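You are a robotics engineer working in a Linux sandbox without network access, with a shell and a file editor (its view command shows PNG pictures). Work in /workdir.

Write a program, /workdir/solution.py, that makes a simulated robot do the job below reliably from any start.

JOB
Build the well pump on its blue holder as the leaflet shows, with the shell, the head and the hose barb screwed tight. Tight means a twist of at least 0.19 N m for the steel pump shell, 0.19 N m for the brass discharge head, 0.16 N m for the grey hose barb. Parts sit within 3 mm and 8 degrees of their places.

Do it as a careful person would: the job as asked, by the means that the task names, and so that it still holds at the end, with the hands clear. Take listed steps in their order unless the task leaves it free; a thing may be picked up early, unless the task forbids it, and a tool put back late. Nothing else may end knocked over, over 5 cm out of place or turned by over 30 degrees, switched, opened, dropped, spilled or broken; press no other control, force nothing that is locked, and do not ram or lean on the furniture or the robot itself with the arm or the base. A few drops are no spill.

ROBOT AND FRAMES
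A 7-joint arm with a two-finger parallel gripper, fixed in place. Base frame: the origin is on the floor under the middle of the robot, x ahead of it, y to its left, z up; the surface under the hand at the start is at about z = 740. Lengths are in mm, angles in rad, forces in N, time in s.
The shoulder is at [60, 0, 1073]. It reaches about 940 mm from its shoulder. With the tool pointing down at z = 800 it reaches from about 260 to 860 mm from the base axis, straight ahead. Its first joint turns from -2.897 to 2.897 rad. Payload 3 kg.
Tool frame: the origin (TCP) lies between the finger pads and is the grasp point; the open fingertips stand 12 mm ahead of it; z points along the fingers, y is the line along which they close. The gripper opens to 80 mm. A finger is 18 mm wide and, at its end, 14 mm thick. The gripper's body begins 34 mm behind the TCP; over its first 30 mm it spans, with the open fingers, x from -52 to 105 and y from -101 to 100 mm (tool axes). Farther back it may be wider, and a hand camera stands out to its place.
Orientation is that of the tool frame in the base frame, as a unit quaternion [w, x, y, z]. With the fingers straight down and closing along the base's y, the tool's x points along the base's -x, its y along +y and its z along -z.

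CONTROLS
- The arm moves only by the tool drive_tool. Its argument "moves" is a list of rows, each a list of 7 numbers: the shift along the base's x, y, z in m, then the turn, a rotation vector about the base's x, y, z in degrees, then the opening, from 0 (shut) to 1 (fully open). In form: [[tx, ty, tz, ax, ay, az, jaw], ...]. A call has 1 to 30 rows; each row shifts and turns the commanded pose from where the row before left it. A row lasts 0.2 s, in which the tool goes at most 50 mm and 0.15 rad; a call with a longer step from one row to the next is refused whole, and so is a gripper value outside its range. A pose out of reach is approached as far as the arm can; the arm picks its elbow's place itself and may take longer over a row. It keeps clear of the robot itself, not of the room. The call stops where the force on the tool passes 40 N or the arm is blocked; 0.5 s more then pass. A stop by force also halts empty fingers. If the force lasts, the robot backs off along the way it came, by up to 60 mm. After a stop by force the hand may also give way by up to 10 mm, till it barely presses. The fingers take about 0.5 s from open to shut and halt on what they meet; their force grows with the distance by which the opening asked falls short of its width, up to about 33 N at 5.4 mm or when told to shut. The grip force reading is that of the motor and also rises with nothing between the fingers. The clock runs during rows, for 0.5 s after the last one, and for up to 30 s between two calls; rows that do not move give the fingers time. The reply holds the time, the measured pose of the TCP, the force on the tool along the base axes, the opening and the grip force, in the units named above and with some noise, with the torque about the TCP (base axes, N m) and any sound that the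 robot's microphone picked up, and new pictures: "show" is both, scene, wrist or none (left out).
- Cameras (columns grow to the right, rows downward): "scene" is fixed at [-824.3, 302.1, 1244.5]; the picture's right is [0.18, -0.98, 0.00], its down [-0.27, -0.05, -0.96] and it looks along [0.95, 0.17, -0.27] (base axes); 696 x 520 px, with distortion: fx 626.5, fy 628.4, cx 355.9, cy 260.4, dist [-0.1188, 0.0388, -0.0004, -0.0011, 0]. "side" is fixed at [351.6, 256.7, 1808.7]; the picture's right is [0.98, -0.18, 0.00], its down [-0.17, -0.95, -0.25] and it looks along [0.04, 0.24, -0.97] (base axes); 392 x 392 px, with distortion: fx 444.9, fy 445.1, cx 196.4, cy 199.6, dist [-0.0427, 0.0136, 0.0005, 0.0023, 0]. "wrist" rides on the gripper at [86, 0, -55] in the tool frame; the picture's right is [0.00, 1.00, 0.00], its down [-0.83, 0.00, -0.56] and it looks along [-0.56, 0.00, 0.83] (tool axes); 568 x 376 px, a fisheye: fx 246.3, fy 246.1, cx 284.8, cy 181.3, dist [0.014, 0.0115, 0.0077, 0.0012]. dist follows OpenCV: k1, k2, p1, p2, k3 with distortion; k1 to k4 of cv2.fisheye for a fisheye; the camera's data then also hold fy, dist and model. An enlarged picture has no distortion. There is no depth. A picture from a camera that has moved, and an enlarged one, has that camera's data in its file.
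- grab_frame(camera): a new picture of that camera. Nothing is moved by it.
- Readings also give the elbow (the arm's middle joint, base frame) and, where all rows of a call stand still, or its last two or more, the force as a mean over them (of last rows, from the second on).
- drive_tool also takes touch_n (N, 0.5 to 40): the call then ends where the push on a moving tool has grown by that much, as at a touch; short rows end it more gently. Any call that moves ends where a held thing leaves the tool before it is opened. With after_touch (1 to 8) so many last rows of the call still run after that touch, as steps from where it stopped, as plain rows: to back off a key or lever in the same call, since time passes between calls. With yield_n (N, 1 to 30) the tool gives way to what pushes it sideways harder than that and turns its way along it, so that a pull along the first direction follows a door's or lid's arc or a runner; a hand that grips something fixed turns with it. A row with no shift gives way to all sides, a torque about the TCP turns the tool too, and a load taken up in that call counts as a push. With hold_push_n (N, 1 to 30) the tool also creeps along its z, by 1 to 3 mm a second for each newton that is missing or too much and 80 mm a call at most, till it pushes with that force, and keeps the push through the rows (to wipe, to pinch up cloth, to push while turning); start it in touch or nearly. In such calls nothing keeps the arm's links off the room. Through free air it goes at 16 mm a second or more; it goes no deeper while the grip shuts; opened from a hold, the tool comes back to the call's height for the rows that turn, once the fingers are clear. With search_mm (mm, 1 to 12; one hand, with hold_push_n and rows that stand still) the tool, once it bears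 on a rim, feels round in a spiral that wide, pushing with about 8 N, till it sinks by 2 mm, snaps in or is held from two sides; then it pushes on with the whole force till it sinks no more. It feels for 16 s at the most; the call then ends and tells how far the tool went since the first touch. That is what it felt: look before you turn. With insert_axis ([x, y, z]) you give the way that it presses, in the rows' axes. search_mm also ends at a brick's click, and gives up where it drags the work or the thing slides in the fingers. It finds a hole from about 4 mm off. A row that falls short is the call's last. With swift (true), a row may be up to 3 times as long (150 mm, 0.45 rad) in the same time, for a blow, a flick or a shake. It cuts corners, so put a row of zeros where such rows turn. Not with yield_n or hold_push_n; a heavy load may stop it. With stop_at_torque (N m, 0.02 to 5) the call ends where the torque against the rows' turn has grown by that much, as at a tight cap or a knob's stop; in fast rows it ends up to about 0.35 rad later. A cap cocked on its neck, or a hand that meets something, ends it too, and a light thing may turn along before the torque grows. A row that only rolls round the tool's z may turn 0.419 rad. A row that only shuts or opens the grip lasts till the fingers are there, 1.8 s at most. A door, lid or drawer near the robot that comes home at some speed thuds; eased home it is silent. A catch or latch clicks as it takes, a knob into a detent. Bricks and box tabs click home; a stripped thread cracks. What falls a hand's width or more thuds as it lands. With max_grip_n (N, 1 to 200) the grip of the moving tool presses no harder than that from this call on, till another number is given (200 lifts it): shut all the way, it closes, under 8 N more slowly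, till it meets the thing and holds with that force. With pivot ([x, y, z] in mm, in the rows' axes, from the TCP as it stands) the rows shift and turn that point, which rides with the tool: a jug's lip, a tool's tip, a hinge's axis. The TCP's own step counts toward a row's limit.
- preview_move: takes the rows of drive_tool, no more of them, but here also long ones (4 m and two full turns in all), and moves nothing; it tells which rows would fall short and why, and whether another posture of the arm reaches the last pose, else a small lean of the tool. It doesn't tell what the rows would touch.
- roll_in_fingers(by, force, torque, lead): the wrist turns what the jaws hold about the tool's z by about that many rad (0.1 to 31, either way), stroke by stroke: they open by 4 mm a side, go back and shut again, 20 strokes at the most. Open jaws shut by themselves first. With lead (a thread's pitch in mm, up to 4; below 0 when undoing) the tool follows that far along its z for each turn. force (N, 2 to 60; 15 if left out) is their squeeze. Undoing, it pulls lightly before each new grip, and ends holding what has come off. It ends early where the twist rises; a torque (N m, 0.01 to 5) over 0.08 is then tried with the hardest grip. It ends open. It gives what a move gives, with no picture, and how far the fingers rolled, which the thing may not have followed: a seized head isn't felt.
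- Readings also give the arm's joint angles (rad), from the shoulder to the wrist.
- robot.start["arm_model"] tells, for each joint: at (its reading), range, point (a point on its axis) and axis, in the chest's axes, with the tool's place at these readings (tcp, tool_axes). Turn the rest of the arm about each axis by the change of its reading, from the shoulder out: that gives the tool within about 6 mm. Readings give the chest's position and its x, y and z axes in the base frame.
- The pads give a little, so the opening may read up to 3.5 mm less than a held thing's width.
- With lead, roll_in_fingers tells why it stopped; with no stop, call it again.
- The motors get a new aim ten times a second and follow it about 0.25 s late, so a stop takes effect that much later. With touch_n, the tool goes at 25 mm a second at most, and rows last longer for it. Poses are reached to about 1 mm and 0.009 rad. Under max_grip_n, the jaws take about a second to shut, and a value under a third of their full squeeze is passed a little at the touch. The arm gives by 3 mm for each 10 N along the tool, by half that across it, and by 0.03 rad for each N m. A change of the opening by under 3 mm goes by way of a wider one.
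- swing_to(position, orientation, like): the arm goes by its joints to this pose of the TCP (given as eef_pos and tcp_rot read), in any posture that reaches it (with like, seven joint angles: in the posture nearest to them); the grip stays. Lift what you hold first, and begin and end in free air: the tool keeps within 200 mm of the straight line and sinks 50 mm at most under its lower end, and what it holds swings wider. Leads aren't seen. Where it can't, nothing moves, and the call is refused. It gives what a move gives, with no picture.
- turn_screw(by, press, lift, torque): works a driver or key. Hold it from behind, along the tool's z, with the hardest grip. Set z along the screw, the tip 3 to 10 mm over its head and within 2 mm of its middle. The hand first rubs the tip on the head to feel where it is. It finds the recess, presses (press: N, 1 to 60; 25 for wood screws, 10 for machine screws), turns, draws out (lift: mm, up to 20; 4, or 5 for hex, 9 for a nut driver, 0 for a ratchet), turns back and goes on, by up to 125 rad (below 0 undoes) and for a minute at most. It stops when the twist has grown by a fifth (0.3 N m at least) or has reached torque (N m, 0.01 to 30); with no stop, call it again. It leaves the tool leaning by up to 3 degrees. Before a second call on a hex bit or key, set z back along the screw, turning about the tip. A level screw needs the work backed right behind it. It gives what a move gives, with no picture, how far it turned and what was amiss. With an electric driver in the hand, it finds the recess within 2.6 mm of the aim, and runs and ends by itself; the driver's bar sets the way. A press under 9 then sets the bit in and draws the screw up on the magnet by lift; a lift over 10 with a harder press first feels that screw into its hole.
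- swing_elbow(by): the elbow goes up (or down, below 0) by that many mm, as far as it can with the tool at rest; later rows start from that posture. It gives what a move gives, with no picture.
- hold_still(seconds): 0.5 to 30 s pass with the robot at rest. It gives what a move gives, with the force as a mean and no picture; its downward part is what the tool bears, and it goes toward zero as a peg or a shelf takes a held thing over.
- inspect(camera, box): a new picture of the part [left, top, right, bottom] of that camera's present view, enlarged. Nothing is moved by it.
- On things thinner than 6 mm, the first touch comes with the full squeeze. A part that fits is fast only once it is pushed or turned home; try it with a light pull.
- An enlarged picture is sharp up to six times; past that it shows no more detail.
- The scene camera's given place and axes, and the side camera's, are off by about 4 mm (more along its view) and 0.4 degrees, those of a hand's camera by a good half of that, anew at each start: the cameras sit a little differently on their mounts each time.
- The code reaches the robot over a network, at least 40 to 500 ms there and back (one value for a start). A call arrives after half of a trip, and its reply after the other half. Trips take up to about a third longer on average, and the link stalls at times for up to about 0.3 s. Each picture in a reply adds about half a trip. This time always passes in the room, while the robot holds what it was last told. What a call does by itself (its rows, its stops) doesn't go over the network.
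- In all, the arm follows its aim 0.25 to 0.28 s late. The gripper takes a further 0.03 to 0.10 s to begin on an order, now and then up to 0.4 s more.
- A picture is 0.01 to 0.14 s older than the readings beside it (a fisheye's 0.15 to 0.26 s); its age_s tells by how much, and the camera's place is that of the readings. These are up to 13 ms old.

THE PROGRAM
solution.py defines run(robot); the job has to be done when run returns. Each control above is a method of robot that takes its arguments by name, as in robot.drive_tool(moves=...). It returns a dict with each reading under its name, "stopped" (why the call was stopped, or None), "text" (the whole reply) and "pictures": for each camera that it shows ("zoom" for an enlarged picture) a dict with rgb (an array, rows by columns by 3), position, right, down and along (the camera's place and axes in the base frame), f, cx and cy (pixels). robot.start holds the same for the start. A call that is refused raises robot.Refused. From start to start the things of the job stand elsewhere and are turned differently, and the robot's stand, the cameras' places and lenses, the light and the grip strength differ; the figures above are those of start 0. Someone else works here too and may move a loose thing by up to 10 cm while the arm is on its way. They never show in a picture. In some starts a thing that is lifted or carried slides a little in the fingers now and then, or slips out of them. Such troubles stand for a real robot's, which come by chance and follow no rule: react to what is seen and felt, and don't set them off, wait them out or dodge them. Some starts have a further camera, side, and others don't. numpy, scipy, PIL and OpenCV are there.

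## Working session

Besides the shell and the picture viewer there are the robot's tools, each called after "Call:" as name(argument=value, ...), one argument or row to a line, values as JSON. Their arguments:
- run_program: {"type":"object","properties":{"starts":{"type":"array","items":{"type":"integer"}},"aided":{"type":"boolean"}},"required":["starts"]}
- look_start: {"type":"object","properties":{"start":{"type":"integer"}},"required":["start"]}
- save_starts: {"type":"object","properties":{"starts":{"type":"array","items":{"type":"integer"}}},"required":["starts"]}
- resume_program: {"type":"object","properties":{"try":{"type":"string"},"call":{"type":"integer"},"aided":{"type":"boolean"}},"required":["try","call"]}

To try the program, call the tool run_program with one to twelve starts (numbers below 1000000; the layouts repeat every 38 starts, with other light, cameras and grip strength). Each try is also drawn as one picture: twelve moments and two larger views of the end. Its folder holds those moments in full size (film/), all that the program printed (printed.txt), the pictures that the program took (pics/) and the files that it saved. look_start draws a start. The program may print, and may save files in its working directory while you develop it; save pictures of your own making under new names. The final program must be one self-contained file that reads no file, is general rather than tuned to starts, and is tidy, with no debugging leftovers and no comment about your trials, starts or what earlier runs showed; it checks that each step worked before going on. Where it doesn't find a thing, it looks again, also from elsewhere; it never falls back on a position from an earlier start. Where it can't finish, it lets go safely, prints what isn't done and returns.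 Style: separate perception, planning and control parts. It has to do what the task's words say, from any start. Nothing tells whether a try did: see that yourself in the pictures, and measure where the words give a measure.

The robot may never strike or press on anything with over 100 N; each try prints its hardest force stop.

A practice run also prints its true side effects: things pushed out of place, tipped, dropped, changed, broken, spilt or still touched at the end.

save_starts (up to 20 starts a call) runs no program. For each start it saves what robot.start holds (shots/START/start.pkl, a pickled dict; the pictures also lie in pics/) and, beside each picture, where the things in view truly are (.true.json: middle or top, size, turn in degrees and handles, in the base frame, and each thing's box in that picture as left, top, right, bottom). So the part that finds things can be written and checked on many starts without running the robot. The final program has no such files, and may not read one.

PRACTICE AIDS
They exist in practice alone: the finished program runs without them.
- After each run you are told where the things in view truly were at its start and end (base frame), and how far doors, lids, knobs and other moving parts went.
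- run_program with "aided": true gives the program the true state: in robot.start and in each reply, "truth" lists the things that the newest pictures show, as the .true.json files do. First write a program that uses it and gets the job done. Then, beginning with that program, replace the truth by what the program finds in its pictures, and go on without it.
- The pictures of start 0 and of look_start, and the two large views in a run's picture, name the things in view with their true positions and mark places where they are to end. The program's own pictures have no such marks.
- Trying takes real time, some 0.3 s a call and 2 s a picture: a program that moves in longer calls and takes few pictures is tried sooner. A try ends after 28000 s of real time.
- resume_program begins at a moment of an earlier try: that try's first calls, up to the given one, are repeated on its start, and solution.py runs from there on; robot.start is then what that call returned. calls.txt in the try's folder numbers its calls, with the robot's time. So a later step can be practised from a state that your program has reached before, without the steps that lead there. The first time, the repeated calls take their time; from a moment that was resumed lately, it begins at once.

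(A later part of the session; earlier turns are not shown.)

```bash
cd /workdir; cat src/e_parts.py
```

```text
# =============================================================================
# Perception: loose parts and other things on the bench
# =============================================================================

@dataclass(eq=False)
class Part:
    kind: str
    pose: Pose
    score: float = 1.0
    tipped: bool = False

    @property
    def grip(self):
        return (TIPPED_GRIPS if self.tipped else GRIPS)[self.kind]

    @property
    def middle(self):
        return self.pose.to_world(SHAPES[self.kind].height / 2 * UP)

    def at(self, pose):
        return Part(self.kind, pose, self.score, self.tipped)

    def hull(self):
        """Points whose convex hull is the part's."""
        section = SHAPES[self.kind].section
        return self.pose.to_world(np.concatenate([ring(radius, z, 16)[0] for radius, z in section]))


# For each kind, in the order of the search: a ring (radius, height) on its upper face, and the
# least and most by which brightness, warmth and greenness there differ from the bench round it.
LOOKS = {
    "shell": ((15, 108), (-2.0, -0.2, -0.15), (-0.3, 0.35, 0.15)),
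    "head": ((13, 44), (-0.9, 0.45, 0.05), (0.8, 1.4, 0.4)),
    "bearing": ((17, 10), (-0.8, -0.35, 0.15), (0.2, 0.1, 1.0)),
    "poppet": ((3, 24), (-0.8, 0.6, -0.3), (0.3, 2.2, 0.2)),
    "diffuser": ((15, 24), (-1.4, -0.15, -0.1), (-0.3, 0.15, 0.05)),
    "impeller": ((12, 3), (-0.4, 0.05, -0.03), (0.6, 0.35, 0.12)),
    "barb": ((15, 16), (-0.6, -0.2, -0.1), (0.15, 0.05, 0.05)),
    "screen": ((12, 0), (-0.4, -0.1, -0.06), (0.15, 0.1, 0.06)),
}
CLEAR_SIGHTING, FAIR_SIGHTING = 0.72, 0.55
TINTS = np.array([[1 / 3, 1 / 3, 1 / 3], [1, 0, -1], [-0.5, 1, -0.5]], np.float32).T


class RimFinder:
    """Lays a picture onto the bench's plane, one pixel to a mm, where level rims are circles."""

    def __init__(self, picture, bench_z, half=230):
        ray = picture.pose.R @ np.r_[(picture.size / 2 - picture.centre) / picture.focal, 1]
        middle = picture.pose.p + ray * (bench_z - picture.pose.p[2]) / min(ray[2], -0.3)
        self.spots = grid_shifts(half, 1.0).reshape(2 * half + 1, -1, 3) + [*middle[:2], bench_z]
        self.picture, self.eye = picture, picture.pose.p - self.spots[0, 0]
        pixels = picture.project(self.spots)
        flat = sample(cv2.GaussianBlur(picture.log, (0, 0), 0.4 * picture.scale_at(middle)), pixels)
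        flat = cv2.GaussianBlur(flat, (0, 0), 0.8)
        free = cv2.erode(sample(picture.free, pixels), np.ones((5, 5))) > 0.99
        gx, gy = cv2.Sobel(flat, -1, 1, 0), cv2.Sobel(flat, -1, 0, 1)
        xx, yy, xy = ((a * b).sum(axis=-1) for a, b in ((gx, gx), (gy, gy), (gx, gy)))
        grain = np.percentile((xx + yy)[free], 35) if free.any() else 1.0
        weight = (free / (xx + yy + 9 * grain + 1e-3)).astype(np.float32)
        self.directions = (xx - yy) * weight, 2 * xy * weight

    def rim(self, radius, z):
        """For each spot, how well the edges run along a rim that is centred over it."""
        grow = self.eye[2] / max(self.eye[2] - z, 0.3 * self.eye[2])
        reach = int(radius * grow) + 2
        y, x = np.mgrid[-reach:reach + 1, -reach:reach + 1]
        band = (1 - np.abs(np.hypot(x, y) - radius * grow)).clip(0)
        match = sum(cv2.filter2D(direction, -1, band * wave(2 * np.arctan2(y, x)) / band.sum())
                    for direction, wave in zip(self.directions, (np.cos, np.sin)))
        return cv2.warpAffine(match, np.c_[grow * np.eye(2), (1 - grow) * self.eye[:2]], match.shape[::-1],
                              flags=cv2.INTER_LINEAR | cv2.WARP_INVERSE_MAP)

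    def places(self, kind):
        """The spots where a part of this kind may stand, the likeliest first."""
        match = np.mean([self.rim(*rim) for rim in SHAPES[kind].rims], axis=0)
        peaks = (match >= cv2.dilate(match, np.ones((9, 9)))) & (match > 0.3)
        places = self.spots[peaks][np.argsort(-match[peaks])[:40]]
        misfits = (colour_misfit(self.picture, kind, place) for place in places)
        return [place for place, misfit in zip(places, misfits) if misfit is not None and misfit < 0.2]


def colour_misfit(picture, kind, place):
    """By how much the colour at a place lies outside of what this kind shows; None if out of view."""
    face_ring, least, most = LOOKS[kind]
    face = place + ring(*face_ring, 16)[0]
    bench = place + np.concatenate([ring(radius, 0, 24)[0] for radius in (35, 45, 60)])
    face, bench = face[picture.shows(face)], bench[picture.shows(bench)]
    if len(face) < 10 or len(bench) < 10:
        return None
    tint = (np.median(picture.colours(face), axis=0) - np.median(picture.colours(bench), axis=0)) @ TINTS
    return float(np.abs(tint - tint.clip(least, most)).sum())


def sighting(picture, kind, place, span=2.0):
    """The best upright part of this kind within span of the place; None if that is out of view."""
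    shape, eye = SHAPES[kind], picture.pose.p - place
    misfit = colour_misfit(picture, kind, place)
    if misfit is None:
        return None
    curves = turned_edges(shape, eye)
    curve_of = np.repeat(np.arange(len(curves)), [len(points) for points, _ in curves])
    points, tangents = joined(curves)
    facing = ~shape.hides(points, eye)
    seen = facing & picture.shows(place + points)
    if seen.sum() < 0.7 * facing.sum():
        return None
    shifts = grid_shifts(span, 0.67)
    support = shift_support(picture, place + points[seen], tangents[seen], shifts)
    best = support.mean(axis=1).argmax()
    weakest = min((support[best, curve_of[seen] == rim].mean() for rim in range(len(shape.rims))
                   if (curve_of[seen] == rim).sum() >= 12), default=0.0)
    return Part(kind, Pose(place + shifts[best], np.eye(3)), (support[best].mean() + weakest) / 2 - min(misfit, 0.5))


def agreed_sighting(stations, kind, place):
    """The part as the two best stations see it; each station is a list of pictures."""
    seen = [max(filter(None, (sighting(picture, kind, place) for picture in pictures)),
                key=lambda part: part.score, default=None) for pictures in stations]
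    seen = sorted(filter(None, seen), key=lambda part: -part.score)[:2]
    if not seen:
        return None
    score = np.mean([part.score for part in seen]) - 0.05 * (len(seen) < 2)
    return Part(kind, seen[0].pose.toward(seen[-1].pose, 0.5), score)


def find_parts(stations, wanted, holder):
    """The upright parts in the stations' pictures, at most as many of each kind as are wanted.

    Clear sightings come first. What is found is marked as hidden in the pictures, so that it
    isn't taken for something else too.
    """
    pictures = sum(stations, [])
    finders = [RimFinder(picture, holder.p[2]) for picture in pictures]
    found, places = [], {}

    def missing(kind):
        return wanted.get(kind, 0) > sum(part.kind == kind for part in found)

    def vacant(kind, place):
        return ((np.abs(holder.to_local(place)[:2]) > PLATE_HALF).any()
                and all(gap(place, part.pose.p) > SHAPES[kind].radius + SHAPES[part.kind].radius - 5 for part in found))

    for least in np.linspace(CLEAR_SIGHTING, FAIR_SIGHTING, 3):
        for kind in filter(missing, LOOKS):
            if kind not in places:
                places[kind] = thinned([place for finder in finders for place in finder.places(kind)], 3)
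            parts = filter(None, (agreed_sighting(stations, kind, place) for place in places[kind] if vacant(kind, place)))
            for part in sorted(parts, key=lambda part: -part.score):
                if part.score > least and missing(kind) and vacant(kind, part.pose.p):
                    found.append(part)
                    for picture in pictures:
                        picture.hide(part.hull())
    return found


def thinned(places, spacing):
    kept = []
    for place in places:
        if all(gap(place, other) > spacing for other in kept):
            kept.append(place)
    return kept


def exact_outline(kind):
    """A part's outline with all its finer edges."""
    return outline_of(kind, [ring(*rim) for rim in FINE_RIMS[kind]]
                      + ([polygon(hexagon(BORE_RADIUS, 20), 5), vane_edges()] if kind == "impeller" else []))


def spins_of(kind):
    """The turns about its axis from which to start the fit of a part, and how far each may be off."""
    return (rad([0, -12, 12, -24, 24]), 0.3) if kind == "impeller" else ([0.0], 0.0)


def fit_spun(picture, part, spread, reach, axes=None):
    """The best fit of a part near its pose, with the turn of an impeller's bore."""
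    spins, play = spins_of(part.kind)
    return max((fit_pose([picture], exact_outline(part.kind), part.pose.nudged([0, 0, 0, 0, 0, spin]),
                         (*spread, play), reach, axes=axes) for spin in spins), key=lambda fit: fit.match)


def fit_close(picture, part):
    """The exact pose of an upright part from near by."""
    pose = fit_standing(picture, outline_of(part.kind), part.pose, 5).pose
    return fit_spun(picture, Part(part.kind, pose), (2, 2, 0, 0, 0), 1.5)


def fit_held(picture, part, tool):
    """The pose of a part in the fingers, which may have slid along them or swivelled between them."""
    def pad_axes(pose):
        along = unit(np.cross(tool.R[:, 1], pose.R[:, 2]))
        return np.c_[along, np.cross(pose.R[:, 2], along), pose.R[:, 2]]

    near = fit_spun(picture, part, (2, 0.7, 0, 0, 0.03), 2, pad_axes(part.pose))
    swivel = np.linalg.norm(near.pose.R[:, 2] - part.pose.R[:, 2])
    if swivel * SHAPES[part.kind].height < 1.0:
        near = fit_spun(picture, part, (2, 0.7, 0, 0, 0), 2, pad_axes(part.pose))
    steady = gap(near.pose.p, part.pose.p) < 1.5
    if steady and near.match > 0.6:
        return near
    grip, outline = tool.inverse() @ near.pose, exact_outline(part.kind)
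    fits = []
    for swivel in rad(np.arange(-20, 21, 5)):
        pose = tool.nudged([0, 0, 0, 0, swivel, 0]) @ grip
        pose = pose.shifted(best_shift(picture, outline, pose, grid_shifts(12, 0.8, tool.R.T[::2]), 2.5))
        fits.append(fit_pose([picture], outline, pose, (3, 0.5, 3, 0, 0.1, spins_of(part.kind)[1]), 2, axes=pad_axes(pose)))
    wide = max(fits, key=lambda fit: fit.match)
    return wide if wide.match > near.match + 0.1 * steady else near


def fit_on_axis(picture, kind, holder, heights):
    """The best fit of a part that is threaded on the pump's axis at one of the heights."""
    def outline(eye):
        points, tangents = outline_of(kind)(eye)
        seen = ~SHAPES["holder"].hides(points + span.mean() * UP, eye + span.mean() * UP)
        return points[seen], tangents[seen]

    fits = []
    for span in np.array_split(heights, max(1, len(heights) // 16)):
        pose = holder.shifted(span[0] * UP)
        pose = pose.shifted(best_shift(picture, outline, pose, (span - span[0])[:, None] * UP, 2.0))
        fits.append(fit_pose([picture], outline, pose, (0.5, 0.5, 3, 0.05, 0.05, 0), reach=1.5))
    return max(fits, key=lambda fit: fit.match)


def resting_pose(kind, place, tilt, heading):
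    """The pose of a part that lies with its middle over a place on the bench and its top toward a heading."""
    part = Part(kind, Pose(np.zeros(3), turn(heading * UP) @ turn([0, tilt, 0])))
    return part.pose.shifted(place - [*part.middle[:2], part.hull()[:, 2].min()])


def busy_places(pictures, kind, holder):
    """The places on the bench, the busiest first, round which the pictures show many edges."""
    shape, spots = SHAPES[kind], holder.to_world(grid_shifts(480, 6))
    size = np.hypot(shape.radius, shape.height / 2)
    busy, views = np.zeros((2, len(spots)))
    for picture in pictures:
        points = spots + 0.7 * shape.radius * UP
        shown = picture.shows(points)
        if shown.any():
            strength = sum(slope * slope for slope in picture.slopes(1.0)).sum(axis=-1)
            edges = strength / (strength + 5.0 ** 2) * cv2.erode(picture.free, np.ones((7, 7)))
            edges = cv2.GaussianBlur(edges, (0, 0), 0.45 * size * picture.scale_at(points[shown].mean(axis=0)))
            busy += shown * sample(edges, picture.project(points))
            views += shown
    busy = (busy / (views + 0.5)).reshape(int(np.sqrt(len(spots))), -1)
    peaks = ((busy >= cv2.dilate(busy, np.ones((7, 7)))) & (busy > 0.05)).ravel()
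    return spots[peaks][np.argsort(-busy.ravel()[peaks])]


def tipped_sighting(stations, kind, place):
    """The best fit of a part of this kind that lies near a place; None unless two stations show that."""
    shape, outline = SHAPES[kind], exact_outline(kind)
    size = np.hypot(shape.radius, shape.height / 2)
    surround = place + ring(size, shape.radius, 12)[0]
    merits = [[picture.shows(surround).mean() ** 2 * picture.scale_at(place) for picture in views] for views in stations]
    pictures = [stations[index][np.argmax(merits[index])] for index in np.argsort([-max(m) for m in merits])[:2]
                if max(merits[index]) > 0.3]
    if len(pictures) < 2:
        return None
    shifts, tried = grid_shifts(0.6 * size, 2.0 + size / 60), []
    for tilt in RESTING_TILTS[kind]:
        for heading in np.arange(0, 2 * np.pi, min(6 / size, 0.25))[:1 if tilt == 180 else None]:
            pose, support = resting_pose(kind, place, rad(tilt), heading), 0.0
            for picture in pictures:
                points, tangents = (curve[::3] for curve in outline(pose.to_local(picture.pose.p)))
                support += shift_support(picture, pose.to_world(points), tangents @ pose.R.T, shifts, 1.5).mean(axis=1)
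            tried.append((support.max(), pose.shifted(shifts[support.argmax()])))
    fits = [fit_pose(pictures, outline, pose, (3, 3, 1, 0.02, 0.02, 0.15), reach=2.5, axes=np.eye(3))
            for _, pose in sorted(tried, key=lambda entry: -entry[0])[:6]]
    best = max(fits, key=lambda fit: fit.match)
    return Part(kind, best.pose, best.match, tipped=True)


def find_clutter(frames, holder):
    """Posts (x, y, radius, top) that cover whatever stands out in colour in all of the frames."""
    spots = holder.to_world(grid_shifts(600, 20))
    heights = np.arange(8, 120, 10)
    cells = spots[:, None] + heights[:, None] * UP
    votes, views = np.zeros((2, *cells.shape[:2]))
    for frame in frames:
        hue = (128 + 80 * cv2.GaussianBlur(frame.log, (0, 0), 1.0) @ TINTS).clip(0, 255).astype(np.uint8)
        odd = cv2.absdiff(hue, cv2.medianBlur(hue, 141))[..., 1:].max(axis=-1) > 80 * 0.22
        busy = cv2.morphologyEx(frame.log, cv2.MORPH_GRADIENT, np.ones((7, 7)))
        odd = cv2.dilate(np.float32(odd & (busy.max(axis=-1) > 0.3)), np.ones((7, 7)))
        shown = frame.shows(cells)
        views += shown
        votes += shown * (sample(odd, frame.project(cells)) > 0.5)
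    filled = np.cumprod((votes == views) & (views > (heights > 20)), axis=1).sum(axis=1)
    square = filled.reshape(int(np.sqrt(len(filled))), -1)
    filled = grey_opening(square, size=(2, 2)).ravel()
    return np.c_[spots[:, :2], np.full(len(spots), 12.0), holder.p[2] + 10 * filled + 5][filled > 0]
```

```bash
cd /workdir; cat src/f_reach.py src/g_plan.py
```

```text
# =============================================================================
# Planning: the arm's reach and the room it needs
# =============================================================================

def lattice(xs, ys, zs, radius):
    """Balls (x, y, z, radius) on a grid."""
    return np.array([[x, y, z, radius] for x in xs for y in ys for z in zs], float)


def string(a, b, count, radius):
    """Balls (x, y, z, radius) along a line."""
    return np.c_[np.linspace(a, b, count), np.full(count, float(radius))]


def swollen(balls, margin):
    return np.concatenate(balls) + [0, 0, 0, margin]


# The hand in the tool frame, and the links from the shoulder with all joints at zero.
PALM_ROW = np.linspace(-92, 92, 13)
HAND_BALLS = swollen([
    lattice((-9, 9), PALM_ROW, (-44.5,), 10), lattice((-12, 12), PALM_ROW, (-62,), 10),
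    lattice((-16, 16), PALM_ROW, (-80, -92), 10), lattice((-34, -44), (-8, 8), (-54, -64, -74), 8),
    *(lattice((x,), (-6, 6), (z,), 7) for x, z in ((85, -65), (95, -58), (102, -68), (91, -75))),
    string((30, 0, -95), (82, 0, -73), 6, 7), string((0, 0, -138), (0, 0, -200), 3, 47),
    lattice((-10, 10), (-50, -68), (-130,), 22), string((0, 50, -115), (0, 92, -115), 4, 13)], 2.5)
FINGER_BALLS = swollen([lattice((-6, 0, 6), (3, 11), (9, 2, -5), 3),
                        lattice((-5, 5), (13, 22), (-13, -21, -29), 5)], 1.5)
LINK_BALLS = {
    2: swollen([string((0, 0, 150), (0, 0, 256), 3, 62), lattice((82, 82), (-50, 0, 50), (316,), 58)], 12),
    3: swollen([string((60, 0, 340), (0, 0, 420), 3, 62)], 12),
    4: swollen([string((0, 0, 440), (0, 0, 490), 2, 60), string((0, 45, 520), (0, 50, 530), 2, 50),
                string((0, 80, 560), (0, 92, 650), 4, 34), lattice((0,), (45, 75), (700,), 53)], 6),
    5: swollen([lattice((0, -44), (0,), (700,), 53), lattice((-88,), (0,), (670, 715), 52)], 5),
}
ROBOT_POSTS = np.array([[-160.0, 175.0, 40.0, 2000.0]])     # the camera mast: x, y, radius, top
TRUNK_RADIUS, TRUNK_TOP = 115.0, 1200.0


def hand_balls(opening, held=None):
    """The hand as balls in the tool frame; held is a Part whose pose is in that frame."""
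    fingers = FINGER_BALLS + [0, opening / 2, 0, 0]
    balls = [HAND_BALLS, fingers, fingers * [1, -1, 1, 1]]
    if held is not None:
        shape = SHAPES[held.kind]
        points = np.concatenate([ring(shape.radius - 5, z, 12)[0]
                                 for z in np.linspace(5, shape.height - 5, int(shape.height / 15) + 2)])
        balls.append(np.c_[held.pose.to_world(points), np.full(len(points), 9.0)])
    return np.concatenate(balls)


class Obstacles:
    """The bench with upright posts (x, y, radius, top) and boxes (pose, half size) on it."""

    def __init__(self, posts, boxes):
        self.posts = np.concatenate([np.reshape(posts, (-1, 4)), ROBOT_POSTS])
        self.boxes = boxes

    def clearance(self, places, axes, balls):
        """For each placement of a body of balls, its least distance from the obstacles."""
        centres = places[:, None] + balls[:, :3] @ axes.transpose(0, 2, 1)
        points, radii = centres.reshape(-1, 3), np.tile(balls[:, 3], len(places))
        distance = np.where(points[:, 2] - radii < BENCH_Z - 1, points[:, 2] - BENCH_Z, np.inf)
        outside = np.maximum(points[:, :2].min(axis=0) - self.posts[:, :2], self.posts[:, :2] - points[:, :2].max(axis=0))
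        gaps = np.maximum(outside.max(axis=1) - self.posts[:, 2], points[:, 2].min() - self.posts[:, 3])
        for x, y, radius, top in self.posts[gaps < radii.max() + 40]:
            near = np.flatnonzero(points[:, 2] - radii < top + 40)
            out = np.hypot(points[near, 0] - x, points[near, 1] - y) - radius
            over = points[near, 2] - top
            span = np.where((out > 0) & (over > 0), np.hypot(out, over), np.maximum(out, over))
            distance[near] = np.minimum(distance[near], span)
        for pose, half in self.boxes:
            out = np.abs(pose.to_local(points)) - half
            distance = np.minimum(distance, np.linalg.norm(out.clip(0), axis=1) + out.max(axis=1).clip(None, 0))
        return (distance - radii).reshape(len(places), -1).min(axis=1).clip(None, 40)


class Chain:
    """The arm's kinematics. Joint angles come in batches, one posture to a row."""

    def __init__(self, start):
        model = start["arm_model"]
        self.low, self.high = np.array(model["range"], float).T
        self.points = np.array(model["point"], float) + start["chest position"]
        self.axes = unit(np.array(model["axis"], float))
        self.tcp = Pose(np.array(model["tcp"], float) + start["chest position"],
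                        Rotation.from_matrix(np.array(model["tool_axes"], float).T).as_matrix())
        straight = -np.array([model["at"]], float)
        places, axes = self.links(straight)
        self.tcp = self.tool_pose(straight[0])
        self.points = places[0] + np.einsum("jab,jb->ja", axes[0], self.points)
        self.axes = np.einsum("jab,jb->ja", axes[0], self.axes)
        self.shoulder = self.points[0]

    def links(self, q):
        """How each link is shifted and turned from where it is with all joints at zero."""
        turns = Rotation.from_rotvec((q[..., None] * self.axes).reshape(-1, 3)).as_matrix().reshape(-1, 7, 3, 3)
        places, axes = [np.zeros((len(q), 3))], [np.eye(3)]
        for joint, point in enumerate(self.points):
            places.append(places[-1] + (axes[-1] @ (point - turns[:, joint] @ point)[..., None])[..., 0])
            axes.append(axes[-1] @ turns[:, joint])
        return np.stack(places[1:], axis=1), np.stack(axes[1:], axis=1)

    def tool(self, q, links=None):
        places, axes = links or self.links(q)
        return places[:, 6] + axes[:, 6] @ self.tcp.p, axes[:, 6] @ self.tcp.R

    def tool_pose(self, q):
        place, axes = self.tool(q[None])
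        return Pose(place[0], axes[0])

    def follow(self, q, goal_places, goal_axes, rounds=4, liked=None):
        """Postures that reach the goals from q by the least joint motion, and which of them do."""
        for count in range(rounds + 1):
            places, axes = links = self.links(q)
            place, turned = self.tool(q, links)
            error = np.c_[(goal_places - place) / 400, turn_vector(goal_axes @ turned.transpose(0, 2, 1))]
            if count == rounds:
                return q, np.linalg.norm(error, axis=1) < 0.003
            spins = np.einsum("njab,jb->nja", axes, self.axes)
            levers = place[:, None] - places - np.einsum("njab,jb->nja", axes, self.points)
            rates = np.concatenate([np.cross(spins, levers) / 400, spins], axis=2)
            drift = 0 * q if liked is None or count > rounds - 5 else 0.15 * (liked - q) * [0, 0, 1, 0, 0.2, 0, 0]
            wanted = error - np.einsum("njk,nj->nk", rates, drift)
            gram = rates.transpose(0, 2, 1) @ rates + 2e-4 * np.eye(6)
            step = drift + (rates @ np.linalg.solve(gram, wanted[..., None]))[..., 0]
            step /= np.maximum(1, np.abs(step).max(axis=1, keepdims=True) / 0.5)
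            q = (q + step).clip(self.low, self.high)

    def postures(self, goals):
        """A spread of postures that reach the goals, with the index of each one's goal."""
        seeds, index = [], []
        for number, goal in enumerate(goals):
            out = bearing_of(goal.p - self.shoulder)
            for swing, twist in ((0, 0), (0.9, -0.7), (-0.9, 0.7), (0, 1.5), (0, -1.5), (0, 2.7), (0, -2.7)):
                seeds.append([out - 0.6 * swing, 0.7, swing, 1.6, twist, 0.8, 0])
                index.append(number)
        q, index = np.array(seeds), np.array(index)
        places, axes = (v[index] for v in stacked(goals))
        left = self.tool(q)[1].transpose(0, 2, 1) @ axes
        roll = np.arctan2(left[:, 1, 0] - left[:, 0, 1], left[:, 0, 0] + left[:, 1, 1])
        middle = (self.low[6] + self.high[6]) / 2
        q[:, 6] = middle + wrap(roll - middle)
        q, reached = self.follow(q, places, axes, 22, liked=q)
        return q[reached], index[reached]

    def slack(self, q):
        """How far each posture is from a joint's limit or a stretched elbow."""
        return np.minimum(np.minimum(q - self.low, self.high - q).min(axis=1), q[:, 3] - 0.5)

    def clearance(self, q, obstacles, balls=None):
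        """The least distance from the obstacles of the links, and of the hand if its balls are given."""
        places, axes = links = self.links(q)
        least = np.min([obstacles.clearance(places[:, link], axes[:, link], own + [*self.shoulder, 0])
                        for link, own in LINK_BALLS.items()], axis=0)
        if balls is not None:
            trunk = Obstacles([*obstacles.posts, [*self.shoulder[:2], TRUNK_RADIUS, TRUNK_TOP]], obstacles.boxes)
            least = np.minimum(least, trunk.clearance(*self.tool(q, links), balls))
        return least


@dataclass
class Visit:
    """A way to bring the tool straight down to a pose: its postures there and above it."""
    choice: int
    pose: Pose
    above: Pose
    posture: np.ndarray
    posture_above: np.ndarray
    cost: float


def plan_visit(chain, obstacles, goals, costs, balls, rise, now, hand_obstacles=None):
    """The best of the goals to come down to from `rise` above it, or None if there is no room."""
    heights = np.linspace(0, rise, int(np.ceil(rise / 15)) + 1)
    places, axes = stacked(goals)
    room = np.full(len(goals), 40.0)
    for height in heights:
        left = np.flatnonzero(room > 0)
        if not len(left):
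            return None
        room[left] = np.minimum(room[left], (hand_obstacles or obstacles).clearance(
            places[left] + height * UP, axes[left], balls))
    left = np.flatnonzero(room > 0)
    if not len(left):
        return None
    low, index = chain.postures([goals[number] for number in left])
    if not len(low):
        return None
    index = left[index]
    q, slack, arm_room = low, np.full(len(low), 0.5), np.full(len(low), 40.0)
    for height in np.linspace(0, rise, int(np.ceil(rise / 30)) + 1):
        q, reached = chain.follow(q, places[index] + height * UP, axes[index])
        slack = np.minimum(slack, np.where(reached, chain.slack(q), -1))
        arm_room = np.minimum(arm_room, chain.clearance(q, obstacles))
    cost = (np.asarray(costs, float)[index] + 0.25 * np.linalg.norm(q - now, axis=1) + 0.5 * np.abs(low[:, 2])
            + 1.5 * (0.3 - q[:, 5]).clip(0) + 3 * np.exp(-slack.clip(0) / 0.15)
            + 4 * np.exp(-room[index] / 5) + 4 * np.exp(-arm_room.clip(0) / 12))
    cost[(slack < 0.05) | (arm_room < 0)] = np.inf
    best = cost.argmin()
    if np.isinf(cost[best]):
        return None
    goal = goals[index[best]]
    return Visit(int(index[best]), goal, goal.shifted(rise * UP), low[best], q[best], float(cost[best]))


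def raised_postures(chain, q, obstacles, balls):
    """The postures, by height, through which the tool can rise straight up from q."""
    start = chain.tool_pose(q)
    least = min(0.0, chain.clearance(q[None], obstacles, balls)[0]) - 1
    found, q = {0: q}, q[None]
    for height in range(30, 331, 30):
        q, reached = chain.follow(q, start.p[None] + height * UP, start.R[None])
        if not reached[0] or chain.slack(q)[0] < 0.02 or chain.clearance(q, obstacles, balls)[0] < least:
            break
        found[height] = q[0]
    return found


def swing_stops(chain, obstacles, balls, corners):
    """The postures at which to break a swing through the corner postures; None if it lacks room."""
    stops = []
    for a, b in zip(corners, corners[1:]):
        path, share = np.linspace(a, b, 25), np.linspace(0, 1, 25)
        room = chain.clearance(path, obstacles, balls)
        margin = 15 * np.sin(np.pi * share) * min(1, np.abs(b - a).max() / 0.4) + min(room[0], 0) * (1 - share ** 2)
        if (room < margin - 1).any():
            return None
        places = chain.tool(path)[0]
        bow = np.linalg.norm(places - np.linspace(places[0], places[-1], 25), axis=1).max()
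        sag = min(places[0, 2], places[-1, 2]) - places[:, 2].min()
        stops += list(np.linspace(a, b, 2 + int(np.sqrt(max(bow / 130, sag / 30))))[1:])
    return stops


def plan_route(chain, obstacles, balls, now, goal):
    """How far to rise first, and the postures to swing through to end at or above the goal."""
    starts, ends = (raised_postures(chain, q, obstacles, balls) for q in (now, goal))
    pairs = sorted(((a, b) for a in starts for b in ends if a % 60 == b % 60 == 0), key=sum)
    for a, b in pairs + [(max(starts), max(ends))]:
        stops = swing_stops(chain, obstacles, balls, [starts[a], ends[b]])
        if stops is not None:
            return a, stops
    a, b = starts[max(starts)], ends[max(ends)]
    for draw_back in (0.3, 0.6, 0.9):
        stops = swing_stops(chain, obstacles, balls, [a, (a + b) / 2 - [0, draw_back, 0, 0, 0, 0, 0], b])
        if stops is not None:
            return max(starts), stops
    return None


# =============================================================================
# Planning: the bench as it is known, and what to do on it
# =============================================================================

HEADINGS = rad(np.arange(0, 360, 15))
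LEANS = rad([0, 15, 30, 43])
FINE_HEADINGS = rad(np.arange(0, 360, 6))
FINE_LEANS = rad([0, 7, 15, 22, 30, 37, 43, 48, 53, 57])
LOOK_RISE = 130.0           # how far over its grasp the hand stops to look at a part
FULL_OPENING = 80.0
JAW_PLAY = 14.0             # how much wider than a part the fingers come down
RELEASE_PLAY = 8.0          # how much wider than a part they open on the pump
UNKNOWN_TOP = 275.0         # how high anything may stand on a bench that isn't surveyed yet
LOOSE_TOP = 112.0           # how high a loose part may stand wherever someone has put it


def slab(height):
    return standing((0, 0)), np.array([2000.0, 2000.0, height])


class World:
    """What is known of the bench."""

    def __init__(self):
        self.holder = None
        self.leaflet = None
        self.clutter = []
        self.kit_area = []          # the places where the kit's parts stood
        self.parts = []
        self.built = []

    def wanted(self):
        """How many parts of each kind are not on the pump yet."""
        return Counter(step.kind for step in STEPS if step not in self.built)

    def parts_of(self, kind):
        return [part for part in self.parts if part.kind == kind]

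    def set_clutter(self, posts):
        """Keeps the posts that stand for neither a known part nor the holder."""
        known = [(self.holder.p, 110), *((part.pose.p, SHAPES[part.kind].radius + 25) for part in self.parts)]
        self.clutter = [post for post in posts if all(gap(post, place) > reach for place, reach in known)]

    def pump_posts(self, built, slim=0.0):
        rings = [(50 - slim, 31), (27 - slim, 75), (SHAFT_RADIUS + 0.2, SHAFT_TOP)]
        rings += [(SHAPES[step.kind].radius - slim, step.seat + SHAPES[step.kind].height) for step in built]
        return [[*self.holder.p[:2], radius, self.holder.p[2] + top] for radius, top in rings]

    def fixed_boxes(self):
        """The holder's plate, the leaflet, and whatever may stand behind the kit and beside the leaflet."""
        foot, top = LEAFLET_CORNERS[1:3] * [0, 1, 1]
        board = Pose((foot + top) / 2, turn([np.arctan2(*(top - foot)[:0:-1]), 0, 0]))
        half = np.array([LEAFLET_CORNERS[1, 0] + 6, np.linalg.norm(top - foot) / 2 + 6, 6])
        boxes = [(self.holder, np.r_[PLATE_HALF, 12]), (self.leaflet @ board, half)]
        area = self.holder.to_local([self.holder.p, *self.kit_area])
        low, high = area.min(axis=0), area.max(axis=0)
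        back = self.holder.to_local(self.leaflet.p)[1] - 15
        for x, y in ((low[0] - 555, back), (high[0] + 555, back), (0, max(back, high[1]) + 70)):
            boxes.append((self.holder @ standing((x, y), 0) @ board, np.r_[500, half[1:]]))
        return boxes

    def obstacles(self, without=(), built=None, slim=0.0, floor=0.0):
        """What the arm has to keep off; `built` stands in for the steps done so far."""
        if self.leaflet is None:
            return Obstacles([], [slab(UNKNOWN_TOP)])
        posts = self.pump_posts(self.built if built is None else built, slim) + list(self.clutter)
        for part in self.parts:
            if part not in without:
                hull = part.hull()
                middle = part.pose.to_world(SHAPES[part.kind].height / 2 * UP)
                posts.append([*middle[:2], max(gap(point, middle) for point in hull) + 1.5, hull[:, 2].max()])
        return Obstacles(posts, self.fixed_boxes() + [slab(floor)] * (floor > 0))

    def hide_fixed(self, picture):
        """Marks the leaflet and the pump as hidden in a picture."""
        picture.hide(self.leaflet.to_world(LEAFLET_CORNERS))
        picture.hide(self.holder.to_world(np.r_[rectangle(PLATE_HALF, 0), rectangle(PLATE_HALF, PLATE_TOP)]))
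        for _, _, radius, top in self.pump_posts(self.built)[1:]:
            picture.hide(self.holder.to_world(np.r_[ring(radius, 0, 16)[0], ring(radius, top - self.holder.p[2], 16)[0]]))


def view_pose(point, heading, lean, distance, off_axis):
    """The tool pose from which the camera sees the point, off_axis toward its picture's top."""
    camera = Pose(np.zeros(3), hand_axes(heading, lean)) @ CAMERA_IN_TOOL
    ray = camera.R @ [0, -np.sin(off_axis), np.cos(off_axis)]
    return Pose(point - distance * ray - camera.p, hand_axes(heading, lean))


def grasp_pose(part, heading, lean):
    """The tool pose to take a part; a hand that reaches far out takes it nearer the fingertips."""
    short = 5.0 * (lean > rad(45)) * heading_vector(heading)
    return Pose(part.pose.to_world(GRIPS[part.kind].height_at(lean) * UP) - short, hand_axes(heading, lean))


class Planner:
    """Chooses grasps, places and postures. `now` is the arm's present posture."""

    def __init__(self, chain, world):
        self.chain, self.world = chain, world

    def view(self, point, heading, leans, distance, off_axis, opening, now):
        options = [(side, lean) for side in rad([0, -15, 15, -30, 30, -50, 50]) for lean in rad(leans)]
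        return plan_visit(self.chain, self.world.obstacles(floor=LOOSE_TOP),
                          [view_pose(point, heading + side, lean, distance, off_axis) for side, lean in options],
                          [2.5 * abs(side) + 3 * abs(lean - rad(leans[0])) for side, lean in options],
                          hand_balls(opening), 0, now)

    def grasp(self, part, leans, now, without=(), built=None):
        """The best visit to take a part with one of the leans, or None."""
        headings = FINE_HEADINGS if leans is FINE_LEANS else HEADINGS
        options = [(heading, lean) for lean in leans for heading in headings]
        return plan_visit(self.chain, self.world.obstacles(without, built),
                          [grasp_pose(part, *option) for option in options], [2.0 * lean for _, lean in options],
                          hand_balls(GRIPS[part.kind].width + JAW_PLAY), LOOK_RISE, now,
                          self.world.obstacles([part, *without], built, slim=4.0 * self.on_pump(part.pose.p)))

    def on_pump(self, place):
        return gap(place, self.world.holder.p) < 10

    def pump_goal(self, held, height, yaw):
        """The tool pose that has the held part on the pump's axis."""
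        return self.world.holder @ standing((0, 0), height, yaw) @ held.pose.inverse()

    def lowest_reach(self, step, held):
        """How low the hand can bring the held part on the pump; None if that isn't low enough."""
        heights = np.arange(step.hover, step.rest - 0.1, -0.5)
        shaft = [*self.world.holder.p[:2], SHAFT_RADIUS + 2.5, self.world.holder.p[2] + SHAFT_TOP + 2.5]
        pump = Obstacles([shaft, *self.world.pump_posts(STEPS[:STEPS.index(step)], slim=4.0)], [])
        room = pump.clearance(*stacked([self.pump_goal(held, height, 0) for height in heights]),
                              hand_balls(GRIPS[step.kind].width + RELEASE_PLAY))
        lowest = max(heights[room < 0.1], default=step.rest - 0.5) + 0.5
        return lowest if lowest <= step.rest + step.glide else None

    def fitting_leans(self, step):
        """The leans of those grasps with which the step's part can be put on."""
        part = Part(step.kind, standing((0, 0)))
        leans = LEANS[:2] if step.kind == "impeller" else LEANS
        return [lean for lean in leans if self.lowest_reach(
            step, Part(step.kind, grasp_pose(part, 0, lean).inverse() @ part.pose)) is not None]

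    def placing(self, step, held, now):
        """The visit that puts the held part on, the part's yaw and the lowest height; or None."""
        lowest = self.lowest_reach(step, held)
        if lowest is None:
            return None
        yaws = HEADINGS[::4] if step.kind == "impeller" else HEADINGS
        visit = plan_visit(self.chain, self.world.obstacles(), [self.pump_goal(held, lowest, yaw) for yaw in yaws],
                           np.zeros(len(yaws)), hand_balls(GRIPS[step.kind].width + RELEASE_PLAY),
                           step.hover - lowest, now, self.world.obstacles(slim=5.0))
        return visit and (visit, yaws[visit.choice], lowest)

    def wrench(self, step, now):
        """The visit to take a part that rests on its thread from straight above."""
        grip = WRENCH_GRIPS[step.kind]
        place = self.world.holder.p + (step.rest + grip.height) * UP
        return plan_visit(self.chain, self.world.obstacles(), [Pose(place, hand_axes(h)) for h in HEADINGS],
                          np.zeros(len(HEADINGS)), hand_balls(grip.width + JAW_PLAY),
                          SHAPES[step.kind].height - grip.height + 30, now, self.world.obstacles(slim=4.0))

    def clear_height(self, tool, held):
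        """How high the tool has to rise to be clear of what is under it, with what it holds."""
        near_pump = gap(tool.p, self.world.holder.p) < 150
        top = max(post[3] for post in self.world.pump_posts(self.world.built)) if near_pump else BENCH_Z + LOOSE_TOP
        return top + 25 + (GRIPS[held.kind].height if held else 0)

    def spare_places(self, kind):
        """Open places within the kit's area, the roomiest and handiest first."""
        holder, posts = self.world.holder, self.world.obstacles().posts
        spots = holder.to_world(grid_shifts(400, 20))
        outline = cv2.convexHull(np.float32([holder.p, *self.world.kit_area])[:, :2].copy())
        spots = spots[[cv2.pointPolygonTest(outline, (x, y), False) > 0 for x, y, _ in spots.tolist()]]
        room = (np.linalg.norm(spots[:, None, :2] - posts[:, :2], axis=2) - posts[:, 2]).min(axis=1) - SHAPES[kind].radius
        apart = np.linalg.norm(spots - holder.p, axis=1)
        reach = np.linalg.norm((spots - self.chain.shoulder)[:, :2], axis=1)
        merit = room.clip(None, 70) + 0.3 * apart.clip(None, 220) - 0.2 * (np.abs(reach - 520) - 120).clip(0)
        order = [index for index in np.argsort(-merit) if room[index] > 18 and apart[index] > 115]
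        return thinned(spots[order], 45)

    def parking(self, held, now, keep_free=None):
        """A visit that stands the held part where it is easy to take again, and its pose there.

        keep_free is a visit that the part must not be in the way of.
        """
        step = next(step for step in STEPS if step.kind == held.kind and step not in self.world.built)
        leans, built, shape = self.fitting_leans(step), STEPS[:STEPS.index(step)], SHAPES[held.kind]

        def in_the_way(spot):
            post = Obstacles([[*spot[:2], shape.radius + 20, spot[2] + shape.height + 10]], [])
            postures = np.linspace(keep_free.posture, keep_free.posture_above, 5)
            return self.chain.clearance(postures, post, hand_balls(FULL_OPENING)).min() < 0

        spots, fallback = self.spare_places(held.kind), None
        for spot in (sorted(spots, key=in_the_way) if keep_free else spots)[:14]:
            poses = [Pose(spot, turn(yaw * UP)) for yaw in HEADINGS]
            visit = plan_visit(self.chain, self.world.obstacles(), [pose @ held.pose.inverse() for pose in poses],
                               np.zeros(len(poses)), hand_balls(GRIPS[held.kind].width + JAW_PLAY), LOOK_RISE, now)
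            if visit is not None:
                plan = visit, poses[visit.choice]
                fallback = fallback or plan
                if self.grasp(Part(held.kind, plan[1]), leans, now, built=built):
                    return plan
        return fallback

    def best_grasp(self, parts, leans, now):
        """The part that is easiest to take and the visit for it, or None."""
        plans = [(part, self.grasp(part, leans, now)) for part in parts]
        return min((plan for plan in plans if plan[1]), key=lambda plan: plan[1].cost, default=None)

    def blocker(self, part, leans, now):
        """A neighbour that keeps the hand from the part, the visit to take it, and the visit that this frees."""
        near = sorted((other for other in self.world.parts if other is not part and gap(other.pose.p, part.pose.p) < 400),
                      key=lambda other: gap(other.pose.p, part.pose.p))
        freed = self.grasp(part, leans, now, without=near)
        if not freed:
            return None
        for other in near[::-1]:
            fewer = [kept for kept in near if kept is not other]
            visit = self.grasp(part, leans, now, without=fewer)
            if visit:
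                near, freed = fewer, visit
        plan = self.best_grasp(near, leans, now)
        return plan and (*plan, freed)

    def first_move(self, parts, now):
        """What to stand elsewhere, one of the parts or what blocks one; told as by `blocker`, or None."""
        for leans in (LEANS, FINE_LEANS):
            plan = self.best_grasp(parts, leans, now)
            plan = (*plan, None) if plan else next(filter(None, (self.blocker(part, leans, now) for part in parts)), None)
            if plan:
                return plan
        return None

    def soon_out_of_reach(self, now):
        """The parts that the growing pump would keep the hand from when their turn comes."""
        parts = []
        for index, step in enumerate(STEPS):
            if step not in self.world.built and step.number > 12:
                gone = [part for part in self.world.parts if part.kind in {done.kind for done in STEPS[:index]}]
                parts += [part for part in self.world.parts_of(step.kind)
                          if not self.grasp(part, LEANS, now, without=gone, built=STEPS[:index])]
        return parts
```

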